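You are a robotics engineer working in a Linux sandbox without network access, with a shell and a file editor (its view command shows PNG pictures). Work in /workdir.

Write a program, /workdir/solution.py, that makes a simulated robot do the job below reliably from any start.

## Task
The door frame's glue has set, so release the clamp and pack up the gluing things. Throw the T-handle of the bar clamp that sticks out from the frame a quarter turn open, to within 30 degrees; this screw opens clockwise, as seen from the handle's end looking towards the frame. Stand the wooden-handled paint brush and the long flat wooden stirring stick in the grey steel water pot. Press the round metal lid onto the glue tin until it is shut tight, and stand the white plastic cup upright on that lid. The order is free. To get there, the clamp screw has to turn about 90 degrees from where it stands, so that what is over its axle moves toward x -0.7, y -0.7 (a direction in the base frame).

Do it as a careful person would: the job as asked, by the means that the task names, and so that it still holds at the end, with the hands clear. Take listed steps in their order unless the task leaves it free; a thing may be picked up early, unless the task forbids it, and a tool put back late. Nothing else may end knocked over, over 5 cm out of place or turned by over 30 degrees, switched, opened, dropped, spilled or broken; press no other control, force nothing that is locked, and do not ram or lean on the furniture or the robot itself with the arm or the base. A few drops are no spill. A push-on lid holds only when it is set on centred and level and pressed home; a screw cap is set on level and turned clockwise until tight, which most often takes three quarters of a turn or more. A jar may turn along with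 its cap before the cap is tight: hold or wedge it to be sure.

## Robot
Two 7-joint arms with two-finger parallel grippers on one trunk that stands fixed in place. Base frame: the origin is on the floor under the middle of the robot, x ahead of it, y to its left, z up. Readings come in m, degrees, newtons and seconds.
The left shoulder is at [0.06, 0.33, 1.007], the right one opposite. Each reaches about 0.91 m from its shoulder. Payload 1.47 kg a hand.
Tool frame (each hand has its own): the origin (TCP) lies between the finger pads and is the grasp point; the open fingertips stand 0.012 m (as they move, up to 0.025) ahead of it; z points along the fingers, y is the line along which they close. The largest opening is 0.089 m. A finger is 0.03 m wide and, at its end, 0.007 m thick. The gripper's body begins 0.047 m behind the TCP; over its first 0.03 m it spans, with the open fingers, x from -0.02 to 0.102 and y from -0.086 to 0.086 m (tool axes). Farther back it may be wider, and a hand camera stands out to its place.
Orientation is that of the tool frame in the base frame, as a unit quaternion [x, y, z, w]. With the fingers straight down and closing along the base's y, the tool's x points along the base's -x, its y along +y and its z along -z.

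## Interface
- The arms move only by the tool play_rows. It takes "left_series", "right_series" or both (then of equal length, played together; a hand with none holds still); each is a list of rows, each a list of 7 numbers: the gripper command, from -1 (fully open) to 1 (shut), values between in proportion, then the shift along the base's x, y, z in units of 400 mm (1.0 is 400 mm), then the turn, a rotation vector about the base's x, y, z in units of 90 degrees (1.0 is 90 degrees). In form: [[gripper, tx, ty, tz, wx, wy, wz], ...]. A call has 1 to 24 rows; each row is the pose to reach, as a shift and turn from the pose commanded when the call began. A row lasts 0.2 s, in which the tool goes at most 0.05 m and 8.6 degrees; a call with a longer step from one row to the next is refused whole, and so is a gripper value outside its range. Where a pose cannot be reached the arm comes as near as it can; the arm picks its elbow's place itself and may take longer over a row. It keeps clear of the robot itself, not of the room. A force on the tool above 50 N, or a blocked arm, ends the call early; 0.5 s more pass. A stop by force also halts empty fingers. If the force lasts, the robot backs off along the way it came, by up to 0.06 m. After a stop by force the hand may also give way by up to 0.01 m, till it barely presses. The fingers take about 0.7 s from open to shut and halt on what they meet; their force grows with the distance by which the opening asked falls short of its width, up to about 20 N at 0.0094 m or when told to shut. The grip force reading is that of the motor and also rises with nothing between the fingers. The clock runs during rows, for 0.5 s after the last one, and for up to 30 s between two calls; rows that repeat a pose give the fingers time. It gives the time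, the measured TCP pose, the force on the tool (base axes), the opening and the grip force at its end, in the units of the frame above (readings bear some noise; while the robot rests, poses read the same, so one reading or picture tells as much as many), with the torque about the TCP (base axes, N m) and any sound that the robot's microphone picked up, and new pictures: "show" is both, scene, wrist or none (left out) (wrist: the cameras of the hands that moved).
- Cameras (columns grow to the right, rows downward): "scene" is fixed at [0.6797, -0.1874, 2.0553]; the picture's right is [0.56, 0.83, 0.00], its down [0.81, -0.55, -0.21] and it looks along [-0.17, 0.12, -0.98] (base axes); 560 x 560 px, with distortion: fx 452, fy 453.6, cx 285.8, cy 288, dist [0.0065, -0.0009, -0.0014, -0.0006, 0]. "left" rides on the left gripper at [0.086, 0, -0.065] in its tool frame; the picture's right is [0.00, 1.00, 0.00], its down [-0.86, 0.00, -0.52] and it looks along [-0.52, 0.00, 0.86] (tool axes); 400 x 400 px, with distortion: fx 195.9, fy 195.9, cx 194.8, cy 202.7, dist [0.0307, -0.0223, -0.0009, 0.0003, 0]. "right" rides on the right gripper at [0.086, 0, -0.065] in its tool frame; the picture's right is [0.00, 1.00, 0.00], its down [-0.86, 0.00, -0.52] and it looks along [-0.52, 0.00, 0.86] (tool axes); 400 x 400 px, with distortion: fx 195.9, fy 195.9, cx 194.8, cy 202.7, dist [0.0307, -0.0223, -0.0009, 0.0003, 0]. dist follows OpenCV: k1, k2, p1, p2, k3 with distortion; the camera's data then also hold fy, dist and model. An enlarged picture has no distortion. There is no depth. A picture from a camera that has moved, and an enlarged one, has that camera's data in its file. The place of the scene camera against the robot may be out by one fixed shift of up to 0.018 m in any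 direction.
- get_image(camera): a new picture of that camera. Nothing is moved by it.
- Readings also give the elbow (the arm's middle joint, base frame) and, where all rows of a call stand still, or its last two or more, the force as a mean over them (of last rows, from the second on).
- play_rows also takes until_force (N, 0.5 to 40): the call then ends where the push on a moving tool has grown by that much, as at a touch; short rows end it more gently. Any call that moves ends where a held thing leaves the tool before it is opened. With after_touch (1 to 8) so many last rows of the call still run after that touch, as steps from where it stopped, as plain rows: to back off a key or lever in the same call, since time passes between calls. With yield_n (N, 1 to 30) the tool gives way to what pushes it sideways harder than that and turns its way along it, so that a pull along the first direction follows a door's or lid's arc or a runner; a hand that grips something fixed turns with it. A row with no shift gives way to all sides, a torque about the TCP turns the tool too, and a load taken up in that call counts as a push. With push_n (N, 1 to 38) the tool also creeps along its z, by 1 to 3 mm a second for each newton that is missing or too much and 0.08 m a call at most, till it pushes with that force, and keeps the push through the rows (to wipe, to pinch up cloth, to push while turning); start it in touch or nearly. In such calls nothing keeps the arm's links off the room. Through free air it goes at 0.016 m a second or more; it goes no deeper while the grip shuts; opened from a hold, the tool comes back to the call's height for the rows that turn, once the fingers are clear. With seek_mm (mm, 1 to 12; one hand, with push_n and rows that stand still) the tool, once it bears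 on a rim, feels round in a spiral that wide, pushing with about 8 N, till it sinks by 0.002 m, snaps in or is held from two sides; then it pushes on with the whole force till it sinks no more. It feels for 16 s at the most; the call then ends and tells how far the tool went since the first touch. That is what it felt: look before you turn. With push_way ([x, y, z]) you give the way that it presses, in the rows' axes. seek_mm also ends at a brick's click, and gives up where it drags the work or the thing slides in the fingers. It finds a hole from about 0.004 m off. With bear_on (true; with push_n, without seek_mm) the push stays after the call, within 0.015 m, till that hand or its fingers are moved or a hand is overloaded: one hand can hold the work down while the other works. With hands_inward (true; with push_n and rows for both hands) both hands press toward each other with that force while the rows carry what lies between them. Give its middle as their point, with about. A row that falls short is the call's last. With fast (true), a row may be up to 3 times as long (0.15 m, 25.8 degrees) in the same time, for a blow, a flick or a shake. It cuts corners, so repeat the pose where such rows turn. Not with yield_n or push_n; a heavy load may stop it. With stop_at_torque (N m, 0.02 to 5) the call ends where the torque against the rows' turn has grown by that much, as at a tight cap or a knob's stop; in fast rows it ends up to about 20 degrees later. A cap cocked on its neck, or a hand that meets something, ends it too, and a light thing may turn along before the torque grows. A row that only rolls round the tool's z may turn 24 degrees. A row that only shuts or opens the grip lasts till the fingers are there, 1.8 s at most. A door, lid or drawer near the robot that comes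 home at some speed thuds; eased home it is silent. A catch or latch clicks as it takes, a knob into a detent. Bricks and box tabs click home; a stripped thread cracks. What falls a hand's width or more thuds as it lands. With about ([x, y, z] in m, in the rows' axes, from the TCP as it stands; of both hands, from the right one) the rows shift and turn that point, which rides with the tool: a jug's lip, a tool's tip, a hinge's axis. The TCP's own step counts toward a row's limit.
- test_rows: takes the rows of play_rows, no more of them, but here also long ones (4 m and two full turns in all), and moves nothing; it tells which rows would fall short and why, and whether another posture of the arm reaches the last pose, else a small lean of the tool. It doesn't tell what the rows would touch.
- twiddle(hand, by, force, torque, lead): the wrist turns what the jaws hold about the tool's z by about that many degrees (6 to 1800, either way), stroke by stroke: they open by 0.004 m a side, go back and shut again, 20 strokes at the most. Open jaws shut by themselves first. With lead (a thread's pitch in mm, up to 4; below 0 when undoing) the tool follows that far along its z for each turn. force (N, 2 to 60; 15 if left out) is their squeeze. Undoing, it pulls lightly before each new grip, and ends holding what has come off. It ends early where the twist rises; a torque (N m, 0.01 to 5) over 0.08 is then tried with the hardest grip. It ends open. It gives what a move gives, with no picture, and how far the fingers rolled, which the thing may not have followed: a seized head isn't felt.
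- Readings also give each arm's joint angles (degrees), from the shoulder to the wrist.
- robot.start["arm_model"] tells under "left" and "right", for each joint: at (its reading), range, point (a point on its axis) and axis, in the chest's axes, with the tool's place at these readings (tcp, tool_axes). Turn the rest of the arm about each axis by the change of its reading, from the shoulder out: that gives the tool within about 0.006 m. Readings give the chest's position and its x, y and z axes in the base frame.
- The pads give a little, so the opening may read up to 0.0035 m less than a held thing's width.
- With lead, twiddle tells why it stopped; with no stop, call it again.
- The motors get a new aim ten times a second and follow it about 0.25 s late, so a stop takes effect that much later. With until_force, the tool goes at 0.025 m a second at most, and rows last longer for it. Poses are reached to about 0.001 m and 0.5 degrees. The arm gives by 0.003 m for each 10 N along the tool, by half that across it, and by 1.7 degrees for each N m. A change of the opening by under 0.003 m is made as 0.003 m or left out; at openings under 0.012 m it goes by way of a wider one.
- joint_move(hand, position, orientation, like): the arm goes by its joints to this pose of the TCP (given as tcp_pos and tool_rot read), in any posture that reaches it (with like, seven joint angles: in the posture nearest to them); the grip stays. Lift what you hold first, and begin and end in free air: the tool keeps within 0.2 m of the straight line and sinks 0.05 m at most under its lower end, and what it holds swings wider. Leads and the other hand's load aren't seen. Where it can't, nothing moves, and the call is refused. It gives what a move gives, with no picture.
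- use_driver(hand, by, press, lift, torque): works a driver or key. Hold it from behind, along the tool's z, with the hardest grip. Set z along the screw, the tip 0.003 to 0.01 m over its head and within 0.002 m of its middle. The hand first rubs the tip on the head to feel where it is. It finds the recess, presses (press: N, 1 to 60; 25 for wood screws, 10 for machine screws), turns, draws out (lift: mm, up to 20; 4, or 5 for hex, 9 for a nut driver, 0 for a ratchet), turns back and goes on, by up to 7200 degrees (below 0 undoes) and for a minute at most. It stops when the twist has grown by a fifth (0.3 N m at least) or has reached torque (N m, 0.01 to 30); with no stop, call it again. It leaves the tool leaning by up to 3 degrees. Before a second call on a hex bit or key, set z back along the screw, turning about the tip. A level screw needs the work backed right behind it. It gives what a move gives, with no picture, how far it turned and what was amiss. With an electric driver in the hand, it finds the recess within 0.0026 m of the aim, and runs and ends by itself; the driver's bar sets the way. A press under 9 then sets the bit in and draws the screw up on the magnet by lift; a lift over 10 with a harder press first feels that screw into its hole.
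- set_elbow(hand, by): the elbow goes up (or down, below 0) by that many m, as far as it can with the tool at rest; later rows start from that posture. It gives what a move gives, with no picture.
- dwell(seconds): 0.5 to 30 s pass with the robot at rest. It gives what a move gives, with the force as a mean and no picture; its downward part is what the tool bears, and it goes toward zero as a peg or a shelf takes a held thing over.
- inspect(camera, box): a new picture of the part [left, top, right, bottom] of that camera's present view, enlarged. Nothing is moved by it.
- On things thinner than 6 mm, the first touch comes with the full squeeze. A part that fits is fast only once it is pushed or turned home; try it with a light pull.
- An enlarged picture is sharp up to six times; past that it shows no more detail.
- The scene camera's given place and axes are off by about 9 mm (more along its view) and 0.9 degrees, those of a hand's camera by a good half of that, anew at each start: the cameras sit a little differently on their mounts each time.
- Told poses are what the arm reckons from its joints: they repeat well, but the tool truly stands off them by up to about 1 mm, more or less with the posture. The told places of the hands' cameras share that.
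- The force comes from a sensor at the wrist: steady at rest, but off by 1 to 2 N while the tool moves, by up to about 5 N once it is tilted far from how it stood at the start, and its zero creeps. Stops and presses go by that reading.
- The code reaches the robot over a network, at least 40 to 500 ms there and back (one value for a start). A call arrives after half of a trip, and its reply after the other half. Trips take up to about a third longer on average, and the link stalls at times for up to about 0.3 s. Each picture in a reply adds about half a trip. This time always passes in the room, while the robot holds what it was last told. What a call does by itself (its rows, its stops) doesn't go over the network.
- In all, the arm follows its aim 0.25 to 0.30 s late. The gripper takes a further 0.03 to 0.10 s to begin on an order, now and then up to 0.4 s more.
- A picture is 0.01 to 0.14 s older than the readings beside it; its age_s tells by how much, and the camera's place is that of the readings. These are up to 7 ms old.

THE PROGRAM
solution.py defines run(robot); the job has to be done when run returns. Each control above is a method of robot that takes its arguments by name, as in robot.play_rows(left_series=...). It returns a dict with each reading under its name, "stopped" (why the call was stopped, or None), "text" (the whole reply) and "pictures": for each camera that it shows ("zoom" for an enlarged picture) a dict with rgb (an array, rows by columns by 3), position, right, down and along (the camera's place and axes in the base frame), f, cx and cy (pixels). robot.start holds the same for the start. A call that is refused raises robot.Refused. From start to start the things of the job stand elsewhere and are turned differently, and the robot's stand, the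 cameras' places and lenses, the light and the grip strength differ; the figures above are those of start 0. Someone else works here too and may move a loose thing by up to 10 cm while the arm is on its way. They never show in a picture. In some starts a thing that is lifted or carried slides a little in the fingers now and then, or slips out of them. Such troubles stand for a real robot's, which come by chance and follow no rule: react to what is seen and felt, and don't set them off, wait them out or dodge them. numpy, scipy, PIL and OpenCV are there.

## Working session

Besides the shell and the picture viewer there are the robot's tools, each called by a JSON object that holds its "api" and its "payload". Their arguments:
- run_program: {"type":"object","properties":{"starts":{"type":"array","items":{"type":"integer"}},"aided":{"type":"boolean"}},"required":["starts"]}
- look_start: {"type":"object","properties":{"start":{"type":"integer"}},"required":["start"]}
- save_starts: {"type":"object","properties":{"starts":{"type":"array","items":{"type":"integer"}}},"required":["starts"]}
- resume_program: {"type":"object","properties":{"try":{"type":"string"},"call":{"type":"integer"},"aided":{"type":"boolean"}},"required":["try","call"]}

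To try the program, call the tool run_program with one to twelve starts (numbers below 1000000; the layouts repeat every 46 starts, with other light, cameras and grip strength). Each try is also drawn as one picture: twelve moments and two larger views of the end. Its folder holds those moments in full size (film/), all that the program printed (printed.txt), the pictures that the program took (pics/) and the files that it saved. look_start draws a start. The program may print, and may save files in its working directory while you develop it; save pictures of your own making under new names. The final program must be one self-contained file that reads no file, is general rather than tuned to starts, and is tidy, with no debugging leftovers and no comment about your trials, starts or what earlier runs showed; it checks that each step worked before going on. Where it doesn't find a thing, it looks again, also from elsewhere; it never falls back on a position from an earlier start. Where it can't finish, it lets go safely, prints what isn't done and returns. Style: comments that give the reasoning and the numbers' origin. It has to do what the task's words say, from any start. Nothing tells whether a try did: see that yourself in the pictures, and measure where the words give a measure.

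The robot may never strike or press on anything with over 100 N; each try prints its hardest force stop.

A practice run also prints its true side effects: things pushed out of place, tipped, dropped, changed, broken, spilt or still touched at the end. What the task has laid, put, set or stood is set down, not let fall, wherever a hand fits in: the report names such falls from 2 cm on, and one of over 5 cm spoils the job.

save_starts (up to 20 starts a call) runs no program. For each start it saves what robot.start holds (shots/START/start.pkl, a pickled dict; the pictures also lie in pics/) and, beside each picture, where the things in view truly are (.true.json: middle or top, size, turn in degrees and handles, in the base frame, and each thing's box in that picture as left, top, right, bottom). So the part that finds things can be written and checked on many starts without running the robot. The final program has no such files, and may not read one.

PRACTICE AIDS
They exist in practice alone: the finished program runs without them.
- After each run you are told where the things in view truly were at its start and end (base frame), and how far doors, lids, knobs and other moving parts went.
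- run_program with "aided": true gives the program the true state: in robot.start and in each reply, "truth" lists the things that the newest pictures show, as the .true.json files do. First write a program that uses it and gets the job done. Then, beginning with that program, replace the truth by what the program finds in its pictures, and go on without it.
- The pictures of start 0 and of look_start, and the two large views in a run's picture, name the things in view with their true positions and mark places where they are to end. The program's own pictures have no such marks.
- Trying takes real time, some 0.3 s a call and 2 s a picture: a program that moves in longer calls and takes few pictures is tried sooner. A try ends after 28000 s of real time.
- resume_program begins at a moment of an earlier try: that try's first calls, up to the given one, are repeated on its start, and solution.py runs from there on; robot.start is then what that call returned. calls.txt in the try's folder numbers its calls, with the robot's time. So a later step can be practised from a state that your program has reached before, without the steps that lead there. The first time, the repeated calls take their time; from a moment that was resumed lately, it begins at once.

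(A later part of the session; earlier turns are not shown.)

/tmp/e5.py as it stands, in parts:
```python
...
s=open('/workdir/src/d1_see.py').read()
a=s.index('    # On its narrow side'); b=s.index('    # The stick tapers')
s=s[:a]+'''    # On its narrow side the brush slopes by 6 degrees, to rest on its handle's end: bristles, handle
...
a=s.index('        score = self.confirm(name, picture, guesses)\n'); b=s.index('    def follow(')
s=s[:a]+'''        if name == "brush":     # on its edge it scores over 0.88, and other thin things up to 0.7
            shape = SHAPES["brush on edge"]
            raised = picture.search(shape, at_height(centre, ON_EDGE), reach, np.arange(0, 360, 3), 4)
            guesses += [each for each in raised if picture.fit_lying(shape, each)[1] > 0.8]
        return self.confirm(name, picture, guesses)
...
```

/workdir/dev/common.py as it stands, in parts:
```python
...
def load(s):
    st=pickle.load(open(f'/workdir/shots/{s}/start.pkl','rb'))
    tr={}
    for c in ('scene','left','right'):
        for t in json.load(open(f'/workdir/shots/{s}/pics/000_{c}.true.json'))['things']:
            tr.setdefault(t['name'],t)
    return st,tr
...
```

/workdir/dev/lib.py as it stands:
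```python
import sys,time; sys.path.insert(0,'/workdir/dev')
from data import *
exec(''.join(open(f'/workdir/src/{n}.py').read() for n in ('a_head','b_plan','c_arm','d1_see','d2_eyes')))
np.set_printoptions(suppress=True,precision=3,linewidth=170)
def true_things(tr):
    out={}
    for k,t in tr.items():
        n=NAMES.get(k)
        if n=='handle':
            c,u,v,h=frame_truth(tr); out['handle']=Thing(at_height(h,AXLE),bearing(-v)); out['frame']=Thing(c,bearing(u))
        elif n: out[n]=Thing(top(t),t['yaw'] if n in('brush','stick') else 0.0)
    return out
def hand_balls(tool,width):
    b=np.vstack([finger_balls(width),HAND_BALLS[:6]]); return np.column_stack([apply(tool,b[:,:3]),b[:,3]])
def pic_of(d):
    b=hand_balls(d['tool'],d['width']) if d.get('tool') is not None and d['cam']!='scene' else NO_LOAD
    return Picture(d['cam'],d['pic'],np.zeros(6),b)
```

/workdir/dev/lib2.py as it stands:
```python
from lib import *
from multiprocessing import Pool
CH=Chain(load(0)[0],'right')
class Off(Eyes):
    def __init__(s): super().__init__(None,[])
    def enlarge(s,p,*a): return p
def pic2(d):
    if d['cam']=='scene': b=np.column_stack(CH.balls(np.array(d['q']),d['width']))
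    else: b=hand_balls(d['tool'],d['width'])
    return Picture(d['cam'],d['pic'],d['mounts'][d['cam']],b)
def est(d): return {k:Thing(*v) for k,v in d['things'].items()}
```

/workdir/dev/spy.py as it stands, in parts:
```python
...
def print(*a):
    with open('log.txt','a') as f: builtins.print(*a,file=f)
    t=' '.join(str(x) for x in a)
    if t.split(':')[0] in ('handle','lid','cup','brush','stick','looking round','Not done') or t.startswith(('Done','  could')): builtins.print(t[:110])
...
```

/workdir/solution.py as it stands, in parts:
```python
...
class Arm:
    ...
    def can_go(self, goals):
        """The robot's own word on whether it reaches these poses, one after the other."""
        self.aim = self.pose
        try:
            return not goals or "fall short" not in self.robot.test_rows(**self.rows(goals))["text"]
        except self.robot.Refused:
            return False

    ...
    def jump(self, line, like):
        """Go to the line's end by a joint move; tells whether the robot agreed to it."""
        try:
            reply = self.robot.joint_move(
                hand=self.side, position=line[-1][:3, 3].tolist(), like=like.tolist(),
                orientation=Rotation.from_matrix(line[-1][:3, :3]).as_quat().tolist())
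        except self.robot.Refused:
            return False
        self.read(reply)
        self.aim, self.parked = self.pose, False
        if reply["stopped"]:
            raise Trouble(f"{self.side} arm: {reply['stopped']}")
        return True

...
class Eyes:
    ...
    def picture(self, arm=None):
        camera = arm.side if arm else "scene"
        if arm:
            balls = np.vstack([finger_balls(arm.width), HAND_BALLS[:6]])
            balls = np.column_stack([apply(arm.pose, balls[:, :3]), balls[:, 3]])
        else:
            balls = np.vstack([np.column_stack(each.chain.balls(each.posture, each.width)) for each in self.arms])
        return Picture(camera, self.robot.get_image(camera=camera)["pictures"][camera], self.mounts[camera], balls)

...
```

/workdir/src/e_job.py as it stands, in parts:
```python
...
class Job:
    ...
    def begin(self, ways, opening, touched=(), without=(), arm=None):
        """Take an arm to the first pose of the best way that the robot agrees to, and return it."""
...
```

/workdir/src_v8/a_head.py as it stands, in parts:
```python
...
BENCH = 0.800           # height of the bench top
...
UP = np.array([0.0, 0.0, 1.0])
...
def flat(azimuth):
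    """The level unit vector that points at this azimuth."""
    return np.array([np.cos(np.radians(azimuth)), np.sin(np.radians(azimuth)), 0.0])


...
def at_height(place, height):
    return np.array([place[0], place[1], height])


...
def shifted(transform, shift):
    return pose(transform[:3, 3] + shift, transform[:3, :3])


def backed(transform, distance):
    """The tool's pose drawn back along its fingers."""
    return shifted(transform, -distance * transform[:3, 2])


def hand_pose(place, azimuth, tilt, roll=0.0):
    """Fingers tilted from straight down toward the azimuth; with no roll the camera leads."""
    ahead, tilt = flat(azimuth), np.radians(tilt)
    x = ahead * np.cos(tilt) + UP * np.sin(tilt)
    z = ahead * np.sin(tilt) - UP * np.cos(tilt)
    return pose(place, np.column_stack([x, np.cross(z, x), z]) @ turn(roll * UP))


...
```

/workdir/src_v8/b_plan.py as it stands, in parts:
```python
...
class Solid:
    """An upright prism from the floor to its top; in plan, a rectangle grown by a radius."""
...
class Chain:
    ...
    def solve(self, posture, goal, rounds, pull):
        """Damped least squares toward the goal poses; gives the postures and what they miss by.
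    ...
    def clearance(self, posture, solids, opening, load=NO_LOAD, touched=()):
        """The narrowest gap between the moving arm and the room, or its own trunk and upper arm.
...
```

{"api": "run_program", "payload": {"starts": [1013,1014,1015,1016,1017,1018,1019,1020,1021,1022,1023,1024], "aided": false}}

```text
start 1013: the program ran to its end; ended at 400 s after 301 calls; force stops 0; side effects: none; picture: runs/033_start1013/film.png
truly, at the start (base frame, m): clamp screw middle [0.53, 0.286, 0.824], turned to -0.0 degrees (shut -5400.0, open 1980.0); paint brush middle [0.751, -0.521, 0.808], turned -58.0 degrees; brush water pot middle [0.492, -0.481, 0.847], turned 39.0 degrees; glue tin middle [0.573, -0.248, 0.869], turned 45.0 degrees; stirring stick middle [0.811, -0.353, 0.804], turned 135.0 degrees; glue cup middle [0.807, -0.195, 0.838], turned 103.0 degrees; tin lid middle [0.7, -0.12, 0.847], turned 45.0 degrees; tape measure middle [0.389, -0.431, 0.833], turned 85.0 degrees
truly, at the end (base frame, m): clamp screw middle [0.531, 0.286, 0.824], turned to 87.3 degrees (shut -5400.0, open 1980.0); paint brush middle [0.492, -0.503, 0.908], turned 91.0 degrees; brush water pot middle [0.492, -0.482, 0.847], turned 40.0 degrees; glue tin middle [0.573, -0.247, 0.869], turned 45.0 degrees; stirring stick middle [0.529, -0.497, 0.943], turned -42.0 degrees; glue cup middle [0.573, -0.247, 0.98], turned 103.0 degrees; tin lid middle [0.573, -0.247, 0.938], turned 39.0 degrees
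truly, parts that move: clamp screw turns from -5400 (shut) to 1980 (open) degrees: -0 at the start, -0 to 87.3 on the way, 87.3 at the end; clamp jaw slides from -60 (shut) to 22 (open) mm: -0 at the start, -0 to 1 on the way, 1 at the end

start 1014: the program ran to its end; ended at 406 s after 362 calls; force stops 0; side effects: glue cup tipped; picture: runs/033_start1014/film.png
truly, at the start (base frame, m): clamp screw middle [0.627, -0.172, 0.824], turned to -0.0 degrees (shut -5400.0, open 1980.0); paint brush middle [0.171, -0.775, 0.808], turned -26.0 degrees; brush water pot middle [0.12, -0.543, 0.847], turned -24.0 degrees; glue tin middle [0.284, -0.523, 0.869], turned -36.0 degrees; stirring stick middle [0.37, -0.8, 0.804], turned 90.0 degrees; glue cup middle [0.499, -0.873, 0.838], turned 10.0 degrees; tin lid middle [0.46, -0.58, 0.847], turned 0.0 degrees
truly, at the end (base frame, m): clamp screw middle [0.627, -0.173, 0.824], turned to 91.0 degrees (shut -5400.0, open 1980.0); paint brush middle [0.115, -0.523, 0.908], turned -76.0 degrees; brush water pot middle [0.12, -0.543, 0.847], turned -24.0 degrees; glue tin middle [0.285, -0.523, 0.869], turned -36.0 degrees; stirring stick middle [0.08, -0.537, 0.943], turned 151.0 degrees; glue cup middle [0.511, -0.959, 0.833], turned 147.0 degrees; tin lid middle [0.285, -0.523, 0.938], turned -19.0 degrees; packing block middle [0.297, -1.214, 0.82], turned 27.0 degrees; sill rail middle [0.629, -0.957, 0.822], turned 90.0 degrees
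truly, parts that move: clamp screw turns from -5400 (shut) to 1980 (open) degrees: -0 at the start, -0 to 91 on the way, 91 at the end; clamp jaw slides from -60 (shut) to 22 (open) mm: -0 at the start, -0 to 1 on the way, 1 at the end
cup: right arm: stopped in row 7 (right hand): the held thing left the tool; the commanded pose is now the measured one
stick: right arm: stopped in row 5 (right hand): the held thing left the tool; the commanded pose is now the measured one
Not done: stand the cup on the lid.

start 1015: the program ran to its end; ended at 292 s after 263 calls; force stops 0; side effects: none; picture: runs/033_start1015/film.png
truly, at the start (base frame, m): clamp screw middle [0.627, -0.172, 0.824], turned to -0.0 degrees (shut -5400.0, open 1980.0); paint brush middle [0.201, -0.83, 0.808], turned -4.0 degrees; brush water pot middle [0.107, -0.605, 0.847], turned -179.0 degrees; glue tin middle [0.296, -0.54, 0.869], turned 32.0 degrees; stirring stick middle [0.37, -0.8, 0.804], turned 90.0 degrees; glue cup middle [0.494, -0.724, 0.838], turned -114.0 degrees; tin lid middle [0.46, -0.58, 0.847], turned 0.0 degrees; clamp jaw middle [0.626, -0.433, 0.784], slid to -0.0 (shut -0.06, open 0.022)
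truly, at the end (base frame, m): clamp screw middle [0.627, -0.173, 0.824], turned to 90.1 degrees (shut -5400.0, open 1980.0); paint brush middle [0.087, -0.595, 0.908], turned -23.0 degrees; brush water pot middle [0.106, -0.604, 0.847], turned -178.0 degrees; glue tin middle [0.296, -0.54, 0.869], turned 32.0 degrees; stirring stick middle [0.077, -0.634, 0.941], turned 29.0 degrees; glue cup middle [0.295, -0.542, 0.98], turned -115.0 degrees; tin lid middle [0.296, -0.54, 0.938], turned -18.0 degrees; tape measure middle [0.02, -0.58, 0.833], turned 40.0 degrees; cotton rag middle [-0.198, -0.638, 0.801], its own corners [[-0.297, -0.773, 0.801], [-0.063, -0.729, 0.801], [-0.103, -0.511, 0.801], [-0.336, -0.555, 0.801]], 100% lying open; red pencil middle [-0.033, -0.787, 0.803], turned 70.0 degrees
truly, parts that move: clamp screw turns from -5400 (shut) to 1980 (open) degrees: -0 at the start, -0 to 90.1 on the way, 90.1 at the end; clamp jaw slides from -60 (shut) to 22 (open) mm: -0 at the start, -0 to 1 on the way, 1 at the end

start 1016: the program ran to its end; ended at 411 s after 356 calls; force stops 0; side effects: none; picture: runs/033_start1016/film.png
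truly, at the start (base frame, m): clamp screw middle [0.495, 0.322, 0.824], turned to -0.0 degrees (shut -5400.0, open 1980.0); paint brush middle [0.6, -0.434, 0.808], turned 151.0 degrees; brush water pot middle [0.395, -0.264, 0.847], turned -46.0 degrees; glue tin middle [0.597, -0.221, 0.869], turned 58.0 degrees; stirring stick middle [0.849, -0.404, 0.804], turned 96.0 degrees; glue cup middle [0.802, -0.193, 0.838], turned 131.0 degrees; tin lid middle [0.665, -0.085, 0.847], turned 45.0 degrees; tape measure middle [0.354, -0.396, 0.833], turned 85.0 degrees
truly, at the end (base frame, m): clamp screw middle [0.496, 0.321, 0.824], turned to 91.1 degrees (shut -5400.0, open 1980.0); paint brush middle [0.392, -0.286, 0.908], turned 83.0 degrees; brush water pot middle [0.395, -0.265, 0.847], turned -45.0 degrees; glue tin middle [0.597, -0.222, 0.869], turned 59.0 degrees; stirring stick middle [0.429, -0.286, 0.943], turned -51.0 degrees; glue cup middle [0.598, -0.221, 0.98], turned 131.0 degrees; tin lid middle [0.597, -0.222, 0.938], turned 46.0 degrees
truly, parts that move: clamp screw turns from -5400 (shut) to 1980 (open) degrees: -0 at the start, -0 to 91.1 on the way, 91.1 at the end; clamp jaw slides from -60 (shut) to 22 (open) mm: -0 at the start, -0 to 1 on the way, 1 at the end

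start 1017: the program ran to its end; ended at 384 s after 315 calls; force stops 0; side effects: none; picture: runs/033_start1017/film.png
truly, at the start (base frame, m): clamp screw middle [0.495, 0.251, 0.824], turned to -0.0 degrees (shut -5400.0, open 1980.0); paint brush middle [0.573, -0.431, 0.808], turned 135.0 degrees; brush water pot middle [0.649, -0.379, 0.847], turned -21.0 degrees; glue tin middle [0.534, -0.219, 0.869], turned 128.0 degrees; stirring stick middle [0.781, -0.605, 0.804], turned 77.0 degrees; glue cup middle [0.911, -0.359, 0.838], turned -114.0 degrees; tin lid middle [0.665, -0.156, 0.847], turned 45.0 degrees; tape measure middle [0.354, -0.467, 0.833], turned 85.0 degrees
truly, at the end (base frame, m): clamp screw middle [0.496, 0.25, 0.824], turned to 88.6 degrees (shut -5400.0, open 1980.0); paint brush middle [0.661, -0.361, 0.908], turned -123.0 degrees; brush water pot middle [0.649, -0.379, 0.847], turned -21.0 degrees; glue tin middle [0.534, -0.219, 0.869], turned 128.0 degrees; stirring stick middle [0.656, -0.357, 0.947], turned -114.0 degrees; glue cup middle [0.535, -0.22, 0.98], turned -114.0 degrees; tin lid middle [0.534, -0.219, 0.938], turned 41.0 degrees
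truly, parts that move: clamp screw turns from -5400 (shut) to 1980 (open) degrees: -0 at the start, -0 to 88.6 on the way, 88.6 at the end; clamp jaw slides from -60 (shut) to 22 (open) mm: -0 at the start, -0 to 1 on the way, 1 at the end
brush: the stick has been moved

start 1018: the program ran to its end; ended at 398 s after 345 calls; force stops 0; side effects: glue cup tipped; picture: runs/033_start1018/film.png
truly, at the start (base frame, m): clamp screw middle [0.495, 0.322, 0.824], turned to -0.0 degrees (shut -5400.0, open 1980.0); paint brush middle [0.652, -0.297, 0.808], turned -115.0 degrees; brush water pot middle [0.466, -0.373, 0.847], turned 121.0 degrees; glue tin middle [0.537, -0.212, 0.869], turned 45.0 degrees; stirring stick middle [0.861, -0.395, 0.804], turned -69.0 degrees; glue cup middle [0.781, -0.168, 0.838], turned 123.0 degrees; tin lid middle [0.665, -0.085, 0.847], turned 45.0 degrees; tape measure middle [0.354, -0.396, 0.833], turned 85.0 degrees
truly, at the end (base frame, m): clamp screw middle [0.496, 0.321, 0.824], turned to 89.9 degrees (shut -5400.0, open 1980.0); paint brush middle [0.464, -0.351, 0.908], turned -85.0 degrees; brush water pot middle [0.466, -0.372, 0.847], turned 121.0 degrees; glue tin middle [0.537, -0.212, 0.869], turned 45.0 degrees; stirring stick middle [0.459, -0.352, 0.947], turned -78.0 degrees; glue cup middle [0.798, -0.222, 0.834], turned -133.0 degrees; tin lid middle [0.537, -0.212, 0.938], turned 45.0 degrees; red pencil middle [0.463, -0.58, 0.803], turned 115.0 degrees; wooden mallet middle [0.587, -0.799, 0.83], turned 120.0 degrees; tape measure middle [0.354, -0.396, 0.833], turned 85.0 degrees
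truly, parts that move: clamp screw turns from -5400 (shut) to 1980 (open) degrees: -0 at the start, -0 to 89.9 on the way, 89.9 at the end; clamp jaw slides from -60 (shut) to 22 (open) mm: -0 at the start, -0 to 1 on the way, 1 at the end
cup: right arm: stopped in row 6 (right hand): the held thing left the tool; the commanded pose is now the measured one
Not done: stand the cup on the lid.

start 1019: the program ran to its end; ended at 536 s after 310 calls; force stops 0; side effects: none; picture: runs/033_start1019/film.png
truly, at the start (base frame, m): clamp screw middle [0.495, 0.322, 0.824], turned to -0.0 degrees (shut -5400.0, open 1980.0); paint brush middle [0.638, -0.466, 0.808], turned 126.0 degrees; brush water pot middle [0.501, -0.49, 0.847], turned -42.0 degrees; glue tin middle [0.502, -0.266, 0.869], turned -49.0 degrees; stirring stick middle [0.922, -0.458, 0.804], turned 56.0 degrees; glue cup middle [0.897, -0.286, 0.838], turned -82.0 degrees; tin lid middle [0.665, -0.085, 0.847], turned 45.0 degrees; tape measure middle [0.354, -0.396, 0.833], turned 85.0 degrees
truly, at the end (base frame, m): clamp screw middle [0.496, 0.321, 0.824], turned to 89.8 degrees (shut -5400.0, open 1980.0); paint brush middle [0.511, -0.508, 0.909], turned 118.0 degrees; brush water pot middle [0.501, -0.49, 0.847], turned -42.0 degrees; glue tin middle [0.502, -0.266, 0.869], turned -49.0 degrees; stirring stick middle [0.968, -0.494, 0.804], turned 55.0 degrees; glue cup middle [0.504, -0.263, 0.98], turned -81.0 degrees; tin lid middle [0.502, -0.266, 0.938], turned 44.0 degrees
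truly, parts that move: clamp screw turns from -5400 (shut) to 1980 (open) degrees: -0 at the start, -0 to 89.8 on the way, 89.8 at the end; clamp jaw slides from -60 (shut) to 22 (open) mm: -0 at the start, -0 to 1 on the way, 1 at the end
brush: the stick has been moved
stick: no way within reach
stick: no way within reach
stick: no way within reach
stick: no way within reach
stick: no way within reach
stick: no way within reach
stick: no way within reach
stick: no way within reach
stick: no way within reach
stick: no way within reach
stick: no way within reach
stick: no way within reach
Not done: stand the stick in the pot.

start 1020: the program ran to its end; ended at 367 s after 285 calls; force stops 0; side effects: none; picture: runs/033_start1020/film.png
truly, at the start (base frame, m): clamp screw middle [0.495, 0.322, 0.824], turned to -0.0 degrees (shut -5400.0, open 1980.0); paint brush middle [0.573, -0.334, 0.808], turned -137.0 degrees; brush water pot middle [0.413, -0.279, 0.847], turned 172.0 degrees; glue tin middle [0.537, -0.212, 0.869], turned 45.0 degrees; stirring stick middle [0.778, -0.437, 0.804], turned 157.0 degrees; glue cup middle [0.781, -0.263, 0.838], turned 53.0 degrees; tin lid middle [0.665, -0.085, 0.847], turned 45.0 degrees; tape measure middle [0.354, -0.396, 0.833], turned 85.0 degrees
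truly, at the end (base frame, m): clamp screw middle [0.496, 0.321, 0.824], turned to 88.5 degrees (shut -5400.0, open 1980.0); paint brush middle [0.402, -0.26, 0.908], turned -60.0 degrees; brush water pot middle [0.413, -0.279, 0.847], turned 172.0 degrees; glue tin middle [0.537, -0.212, 0.869], turned 45.0 degrees; stirring stick middle [0.373, -0.283, 0.943], turned 166.0 degrees; glue cup middle [0.537, -0.214, 0.98], turned 51.0 degrees; tin lid middle [0.537, -0.212, 0.938], turned 46.0 degrees
truly, parts that move: clamp screw turns from -5400 (shut) to 1980 (open) degrees: -0 at the start, -0 to 88.5 on the way, 88.5 at the end; clamp jaw slides from -60 (shut) to 22 (open) mm: -0 at the start, -0 to 1 on the way, 1 at the end

start 1021: the program ran to its end; ended at 400 s after 289 calls; force stops 0; side effects: none; picture: runs/033_start1021/film.png
truly, at the start (base frame, m): clamp screw middle [0.53, 0.286, 0.824], turned to -0.0 degrees (shut -5400.0, open 1980.0); paint brush middle [0.655, -0.534, 0.808], turned 45.0 degrees; brush water pot middle [0.663, -0.358, 0.847], turned 12.0 degrees; glue tin middle [0.573, -0.248, 0.869], turned 45.0 degrees; stirring stick middle [0.733, -0.551, 0.804], turned -140.0 degrees; glue cup middle [0.848, -0.25, 0.838], turned 55.0 degrees; tin lid middle [0.7, -0.12, 0.847], turned 45.0 degrees; tape measure middle [0.389, -0.431, 0.833], turned 85.0 degrees
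truly, at the end (base frame, m): clamp screw middle [0.531, 0.286, 0.824], turned to 90.3 degrees (shut -5400.0, open 1980.0); paint brush middle [0.673, -0.339, 0.908], turned -117.0 degrees; brush water pot middle [0.663, -0.358, 0.847], turned 12.0 degrees; glue tin middle [0.573, -0.248, 0.869], turned 45.0 degrees; stirring stick middle [0.67, -0.34, 0.949], turned 62.0 degrees; glue cup middle [0.574, -0.248, 0.98], turned 56.0 degrees; tin lid middle [0.573, -0.248, 0.938], turned 48.0 degrees
truly, parts that move: clamp screw turns from -5400 (shut) to 1980 (open) degrees: -0 at the start, -0 to 90.3 on the way, 90.3 at the end; clamp jaw slides from -60 (shut) to 22 (open) mm: -0 at the start, -0 to 1 on the way, 1 at the end

start 1022: the program ran to its end; ended at 318 s after 269 calls; force stops 0; side effects: none; picture: runs/033_start1022/film.png
truly, at the start (base frame, m): clamp screw middle [0.577, -0.122, 0.824], turned to -0.0 degrees (shut -5400.0, open 1980.0); paint brush middle [0.098, -0.779, 0.808], turned -167.0 degrees; brush water pot middle [0.162, -0.605, 0.847], turned 149.0 degrees; glue tin middle [0.195, -0.474, 0.869], turned -90.0 degrees; stirring stick middle [0.289, -0.967, 0.804], turned -16.0 degrees; glue cup middle [0.313, -0.809, 0.838], turned 122.0 degrees; tin lid middle [0.41, -0.53, 0.847], turned 0.0 degrees; clamp jaw middle [0.576, -0.383, 0.784], slid to -0.0 (shut -0.06, open 0.022)
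truly, at the end (base frame, m): clamp screw middle [0.577, -0.123, 0.824], turned to 88.2 degrees (shut -5400.0, open 1980.0); paint brush middle [0.182, -0.598, 0.908], turned -160.0 degrees; brush water pot middle [0.162, -0.605, 0.847], turned 149.0 degrees; glue tin middle [0.195, -0.474, 0.869], turned -90.0 degrees; stirring stick middle [0.178, -0.586, 0.947], turned -145.0 degrees; glue cup middle [0.195, -0.474, 0.98], turned 123.0 degrees; tin lid middle [0.195, -0.474, 0.938], turned -46.0 degrees; tape measure middle [-0.03, -0.53, 0.833], turned 40.0 degrees; red pencil middle [-0.083, -0.737, 0.803], turned 70.0 degrees; cotton rag middle [-0.248, -0.588, 0.801], its own corners [[-0.347, -0.723, 0.801], [-0.113, -0.679, 0.801], [-0.153, -0.461, 0.801], [-0.386, -0.505, 0.801]], 100% lying open
truly, parts that move: clamp screw turns from -5400 (shut) to 1980 (open) degrees: -0 at the start, -0 to 88.2 on the way, 88.2 at the end; clamp jaw slides from -60 (shut) to 22 (open) mm: -0 at the start, -0 to 1 on the way, 1 at the end

start 1023: the program ran to its end; ended at 391 s after 268 calls; force stops 0; side effects: none; picture: runs/033_start1023/film.png
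truly, at the start (base frame, m): clamp screw middle [0.495, 0.251, 0.824], turned to -0.0 degrees (shut -5400.0, open 1980.0); paint brush middle [0.634, -0.493, 0.808], turned 96.0 degrees; brush water pot middle [0.423, -0.395, 0.847], turned 71.0 degrees; glue tin middle [0.529, -0.323, 0.869], turned -142.0 degrees; stirring stick middle [0.791, -0.422, 0.804], turned -32.0 degrees; glue cup middle [0.884, -0.348, 0.838], turned 57.0 degrees; tin lid middle [0.665, -0.156, 0.847], turned 45.0 degrees; tape measure middle [0.354, -0.467, 0.833], turned 85.0 degrees; clamp jaw middle [0.678, 0.066, 0.784], slid to -0.0 (shut -0.06, open 0.022)
truly, at the end (base frame, m): clamp screw middle [0.496, 0.25, 0.824], turned to 88.9 degrees (shut -5400.0, open 1980.0); paint brush middle [0.411, -0.377, 0.908], turned -57.0 degrees; brush water pot middle [0.423, -0.395, 0.847], turned 71.0 degrees; glue tin middle [0.529, -0.322, 0.869], turned -142.0 degrees; stirring stick middle [0.448, -0.361, 0.941], turned -110.0 degrees; glue cup middle [0.53, -0.322, 0.98], turned 57.0 degrees; tin lid middle [0.529, -0.322, 0.938], turned 41.0 degrees
truly, parts that move: clamp screw turns from -5400 (shut) to 1980 (open) degrees: -0 at the start, -0 to 88.9 on the way, 88.9 at the end; clamp jaw slides from -60 (shut) to 22 (open) mm: -0 at the start, -0 to 1 on the way, 1 at the end

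start 1024: the program ran to its end; ended at 444 s after 287 calls; force stops 0; side effects: none; picture: runs/033_start1024/film.png
truly, at the start (base frame, m): clamp screw middle [0.495, 0.322, 0.824], turned to -0.0 degrees (shut -5400.0, open 1980.0); paint brush middle [0.716, -0.381, 0.808], turned 149.0 degrees; brush water pot middle [0.55, -0.468, 0.847], turned 120.0 degrees; glue tin middle [0.467, -0.236, 0.869], turned -138.0 degrees; stirring stick middle [0.757, -0.304, 0.804], turned 135.0 degrees; glue cup middle [0.79, -0.173, 0.838], turned -39.0 degrees; tin lid middle [0.665, -0.085, 0.847], turned 45.0 degrees; tape measure middle [0.354, -0.396, 0.833], turned 85.0 degrees
truly, at the end (base frame, m): clamp screw middle [0.496, 0.321, 0.824], turned to 90.3 degrees (shut -5400.0, open 1980.0); paint brush middle [0.558, -0.447, 0.908], turned -110.0 degrees; brush water pot middle [0.55, -0.467, 0.847], turned 120.0 degrees; glue tin middle [0.467, -0.236, 0.869], turned -138.0 degrees; stirring stick middle [0.555, -0.449, 0.949], turned 75.0 degrees; glue cup middle [0.467, -0.234, 0.98], turned -38.0 degrees; tin lid middle [0.467, -0.236, 0.938], turned 45.0 degrees
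truly, parts that move: clamp screw turns from -5400 (shut) to 1980 (open) degrees: -0 at the start, -0 to 90.3 on the way, 90.3 at the end; clamp jaw slides from -60 (shut) to 22 (open) mm: -0 at the start, -0 to 1 on the way, 1 at the end
```

```bash
cd /workdir; cp solution.py solution_v8.py; for s in 1014 1018; do awk '{printf "%s:%s:%s ", $1,$2,$4}' runs/033_start$s/calls.txt | sed 's/play_rows/p/g; s/get_image/IMG/g; s/joint_move/j/g; s/test_rows/t/g; s/inspect/z/g' | tr ' ' '\n' | sed -n 150,215p | cut -d: -f1,3 | tr '\n' ' '; echo; ls runs/033_start$s/pics | grep png | sed -n 72,118p | tr '\n' ' ' | sed 's/.png//g'; echo; done; grep -c "" /dev/null; grep -h "^cup:" runs/0*/log.txt runs/0*/printed.txt | cut -c1-90 | sort | uniq -c
```

```text
150:j 151:j 152:t 153:IMG 154:p 155:IMG 156:p 157:p 158:p 159:p 160:IMG 161:z 162:p 163:p 164:p 165:p 166:j 167:IMG 168:j 169:IMG 170:z 171:z 172:j 173:IMG 174:z 175:z 176:z 177:j 178:IMG 179:z 180:z 181:j 182:IMG 183:z 184:z 185:j 186:j 187:j 188:IMG 189:z 190:z 191:z 192:j 193:IMG 194:z 195:z 196:z 197:z 198:z 199:z 200:z 201:p 202:j 203:t 204:IMG 205:p 206:IMG 207:p 208:p 209:p 210:p 211:p 212:p 213:p 214:IMG 215:t 
175_right 177_right 183_scene 184_zoom 190_scene 192_right 193_zoom 194_zoom 196_right 197_zoom 198_zoom 199_zoom 201_right 202_zoom 203_zoom 206_right 207_zoom 208_zoom 212_right 213_zoom 214_zoom 215_zoom 217_right 218_zoom 219_zoom 220_zoom 221_zoom 223_zoom 224_zoom 225_zoom 229_right 231_right 240_right 247_scene 248_zoom 249_right 253_right 254_scene 255_zoom 260_scene 263_right 264_zoom 265_zoom 267_right 269_right 270_zoom 271_zoom 
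150:j 151:IMG 152:z 153:z 154:z 155:z 156:z 157:z 158:z 159:p 160:j 161:j 162:t 163:IMG 164:p 165:IMG 166:p 167:p 168:p 169:p 170:IMG 171:z 172:z 173:z 174:p 175:p 176:p 177:p 178:j 179:j 180:IMG 181:z 182:z 183:z 184:j 185:j 186:IMG 187:j 188:IMG 189:j 190:IMG 191:j 192:IMG 193:z 194:z 195:j 196:IMG 197:z 198:z 199:j 200:IMG 201:z 202:z 203:z 204:z 205:z 206:z 207:p 208:j 209:t 210:IMG 211:p 212:IMG 213:p 214:p 215:p 
144_right 151_right 154_right 156_right 173_scene 174_zoom 175_zoom 176_zoom 177_zoom 178_zoom 179_zoom 180_zoom 186_right 188_right 194_scene 195_zoom 196_zoom 197_zoom 205_scene 206_zoom 207_zoom 208_zoom 211_right 213_right 215_right 218_right 219_zoom 220_zoom 222_right 223_zoom 224_zoom 226_right 227_zoom 228_zoom 229_zoom 230_zoom 231_zoom 232_zoom 237_right 239_right 246_right 252_right 254_right 263_right 272_scene 273_zoom 274_right 
0
      4 cup: it slipped out of the fingers
      1 cup: right arm: stopped in row 6 (right hand): the held thing left the tool; the commanded
      1 cup: right arm: stopped in row 7 (right hand): the held thing left the tool; the commanded
      6 cup: the cup is not where it was
      6 cup: the tin has been moved
```

View /workdir/runs/033_start1018/film.png

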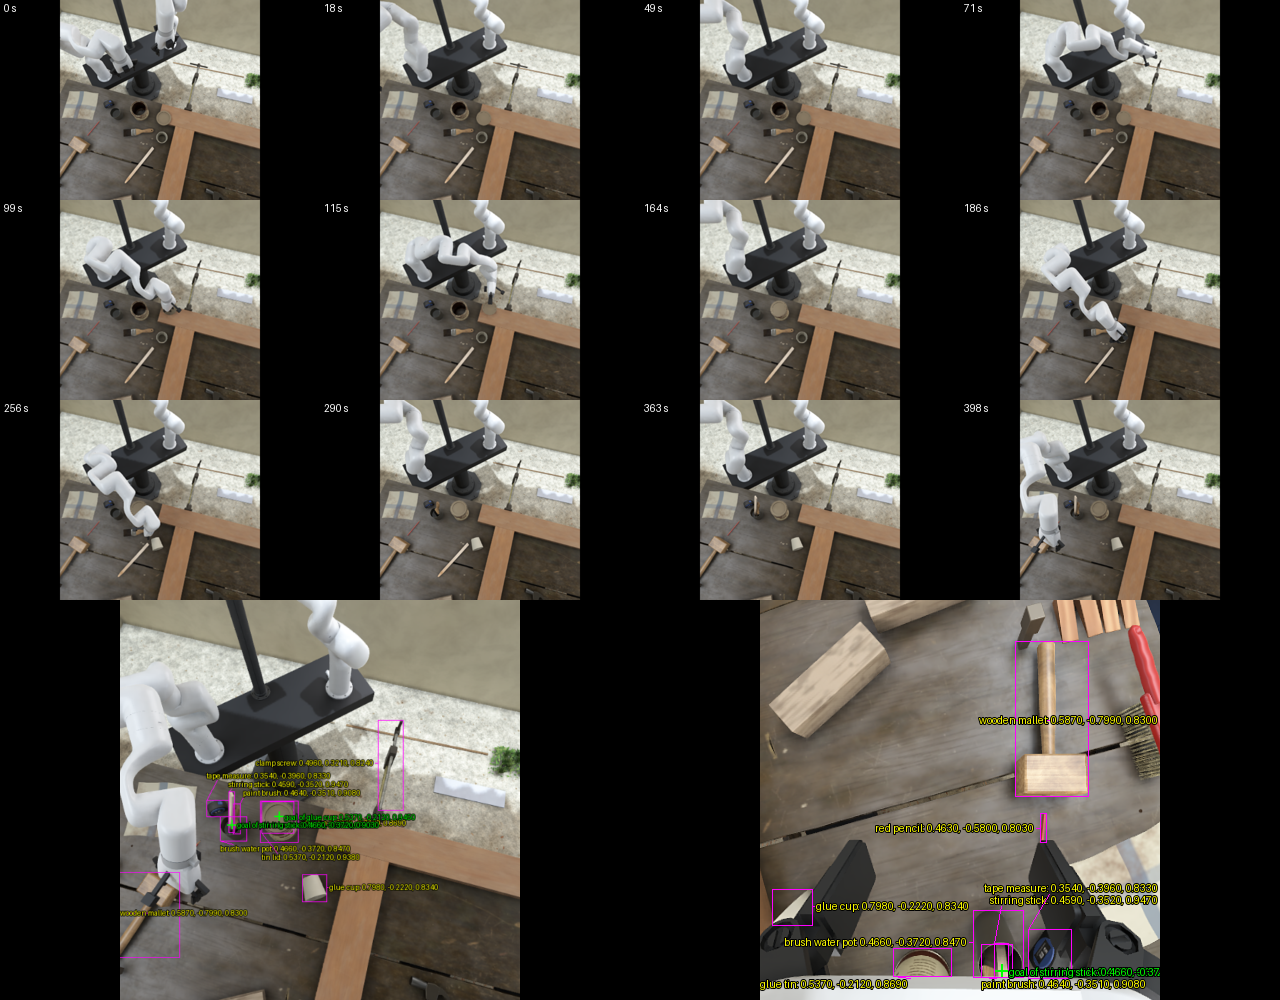

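```bash
cd /workdir; python3 - <<'EOF'
import cv2,numpy as np
tiles=[]
for d,ns in (('033_start1018','188_right 194_scene 205_scene 211_right 213_right 215_right'),('033_start1014','177_right 183_scene 190_scene 192_right 196_right 201_right')):
    for n in ns.split():
        im=cv2.resize(cv2.imread('/workdir/runs/%s/pics/%s.png'%(d,n)),(400,400),interpolation=cv2.INTER_AREA); cv2.putText(im,d[-4:]+' '+n,(5,20),0,0.6,(0,0,255),2); tiles.append(im)
cv2.imwrite('/workdir/viz/a.png',np.vstack([np.hstack(tiles[i:i+4]) for i in range(0,len(tiles),4)]))
EOF
grep -l "^cup: it slipped" runs/0*/log.txt runs/0*/printed.txt; grep -h -A12 '"glue cup"' shots/0/pics/000_scene.true.json | tr -d '\n ' | head -c 500; sed -n 168,178p runs/033_start1018/calls.txt | tr '\n' '|'
```

```text
runs/020_start109/log.txt
runs/020_start93/log.txt
runs/020_start109/printed.txt
runs/020_start93/printed.txt
{"time_s":0.0,"things":[{"name":"clampscrew","centre":[0.495,0.322,0.824],"handles":[[0.452,0.432,0.824]],"moves":"turns","axis":[0.71,-0.71,0.0],"pivot":[0.444,0.373,0.824],"now":-0.0,"shut_open":[-5400.0,1980.0],"box":[382,182,435,309]},{"name":"paintbrush","centre":[0.546,-0.461,0.808],"size":[0.22,0.051,0.017],"yaw":-53.0,"tilt":0,"foot_top_z":[0.8,0.817],"handles":[[0.507,-0.41,0.808]],"box":[156,357,199,443]},{"name":"brushwaterpot","centre":[0.38,-0.27,0.847],"size":[0.072,0.072,0.095],"y168 184.5 s play_rows|169 186.1 s play_rows|170 186.2 s get_image|171 186.3 s inspect|172 186.5 s inspect|173 186.6 s inspect|174 188.3 s play_rows|175 189.5 s play_rows|176 190.9 s play_rows|177 192.6 s play_rows|178 195.3 s joint_move|
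```

View /workdir/viz/a.png

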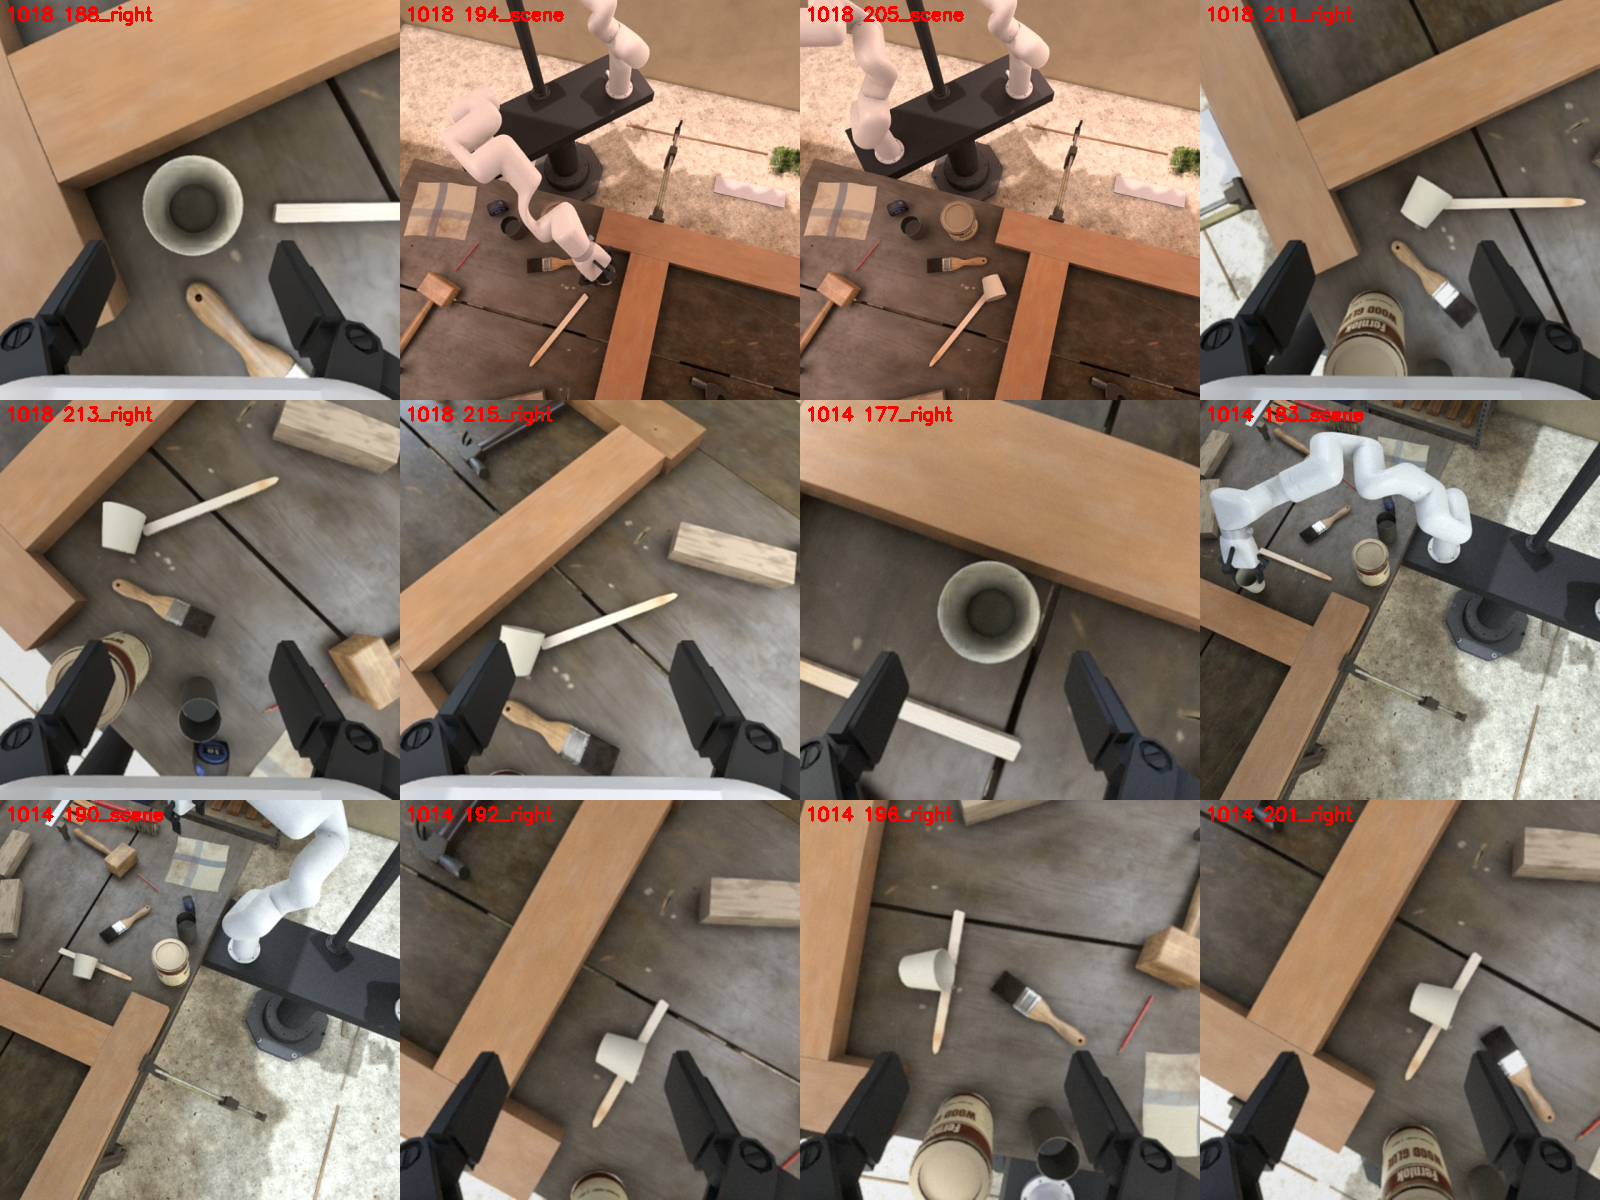

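```bash
cd /workdir
cd dev; cat > t22.py <<'EOF'
from lib2 import *
ch=CH; print('shoulder',ch.shoulder,ch.low,ch.high)
for tilt in (0,15,30,45,55,62,68,75):
    out=[]
    rs=np.arange(0.7,1.05,0.005)
    goals=np.array([fingertips if False else shifted(backed(hand_pose(at_height(ch.shoulder+r*flat(-10),BENCH),-10,tilt),0.025),0.014*np.sin(np.radians(tilt))*UP) for r in rs])
    seeds=np.tile([0.,40,0,60,0,-30,0],(len(rs),1)); q,m=ch.solve(seeds,goals,60,0.1)
    sol={'bench':Solid(np.zeros(2),BENCH,halves=(2,2))}
    for lim in (38,32,27):
        ok=(m<0.001)&(q[:,3]>lim); i=np.flatnonzero(ok)[-1]; out.append((lim,rs[i].round(3),round(float(ch.clearance(q[i],sol,0.02,touched=('bench',))),3)))
    print(tilt,out,q[i].round(0))
EOF
python3 t22.py; cd ..; grep -B6 -A2 "^cup: it slipped" runs/020_start93/log.txt | cut -c1-170 | head -12; python3 - <<'EOF'
import json
for t in json.load(open('/workdir/shots/0/pics/000_scene.true.json'))['things']:
    if 'cup' in t['name']: print(t)
EOF
```

```text
shoulder [ 0.06  -0.33   1.007] [-175. -116. -175.   -3. -175.  -95. -175.] [175. 118. 175. 181. 175. 178. 175.]
0 [(38, np.float64(0.715), 0.07), (32, np.float64(0.715), 0.07), (27, np.float64(0.72), 0.07)] [-10.  70.   0.  31.  -0.  79.   0.]
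15 [(38, np.float64(0.785), 0.07), (32, np.float64(0.785), 0.07), (27, np.float64(0.79), 0.07)] [-10.  72.   0.  30.  -0.  62.   0.]
30 [(38, np.float64(0.84), 0.065), (32, np.float64(0.845), 0.065), (27, np.float64(0.85), 0.065)] [-10.  78.   0.  27.  -0.  45.   0.]
45 [(38, np.float64(0.885), 0.045), (32, np.float64(0.885), 0.045), (27, np.float64(0.89), 0.045)] [-10.  80.   1.  32.  -1.  23.   1.]
55 [(38, np.float64(0.9), 0.027), (32, np.float64(0.9), 0.027), (27, np.float64(0.905), 0.027)] [-10.  84.   1.  32.  -2.   9.   1.]
62 [(38, np.float64(0.9), 0.013), (32, np.float64(0.905), 0.013), (27, np.float64(0.905), 0.013)] [-10.  84.   0.  38.  -4.  -3.   3.]
68 [(38, np.float64(0.9), -0.007), (32, np.float64(0.905), -0.007), (27, np.float64(0.905), -0.007)] [-10.  88.  -1.  35.  -2. -11.   3.]
75 [(38, np.float64(0.89), -0.04), (32, np.float64(0.895), -0.04), (27, np.float64(0.9), -0.04)] [-10.  95.  -0.  27.  -0. -17.   0.]
    #148 scene brush err 0.2 1.4 0.0 az 0.1 s 0.83
    stands stick True(na) False 0.21
    #149 scene stick err 0.4 -1.0 0.0 az -0.2 s 0.98
survey ['handle', 'lid'] []
    #154 right cup err 0.8 1.5 0.0 az 0.0 s 0.59
    #156 right cup err 0.5 1.4 0.0 az 0.0 s 0.60
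cup: it slipped out of the fingers
  #161(160) MOVED glue cup [ 0.807 -0.194  0.868] -> [ 0.822 -0.214  0.838] rel [-0.018  0.     0.025] -> [-0.023  0.02   0.059] tilt 0 yaw -164.0 w 0.0888
    #167 scene cup err 1.1 0.8 0.0 az 0.0 s 0.78
{'name': 'glue cup', 'centre': [0.773, -0.154, 0.838], 'size': [0.078, 0.076, 0.075], 'yaw': 52.0, 'tilt': 0, 'foot_top_z': [0.8, 0.875], 'box': [309, 390, 340, 422]}
```

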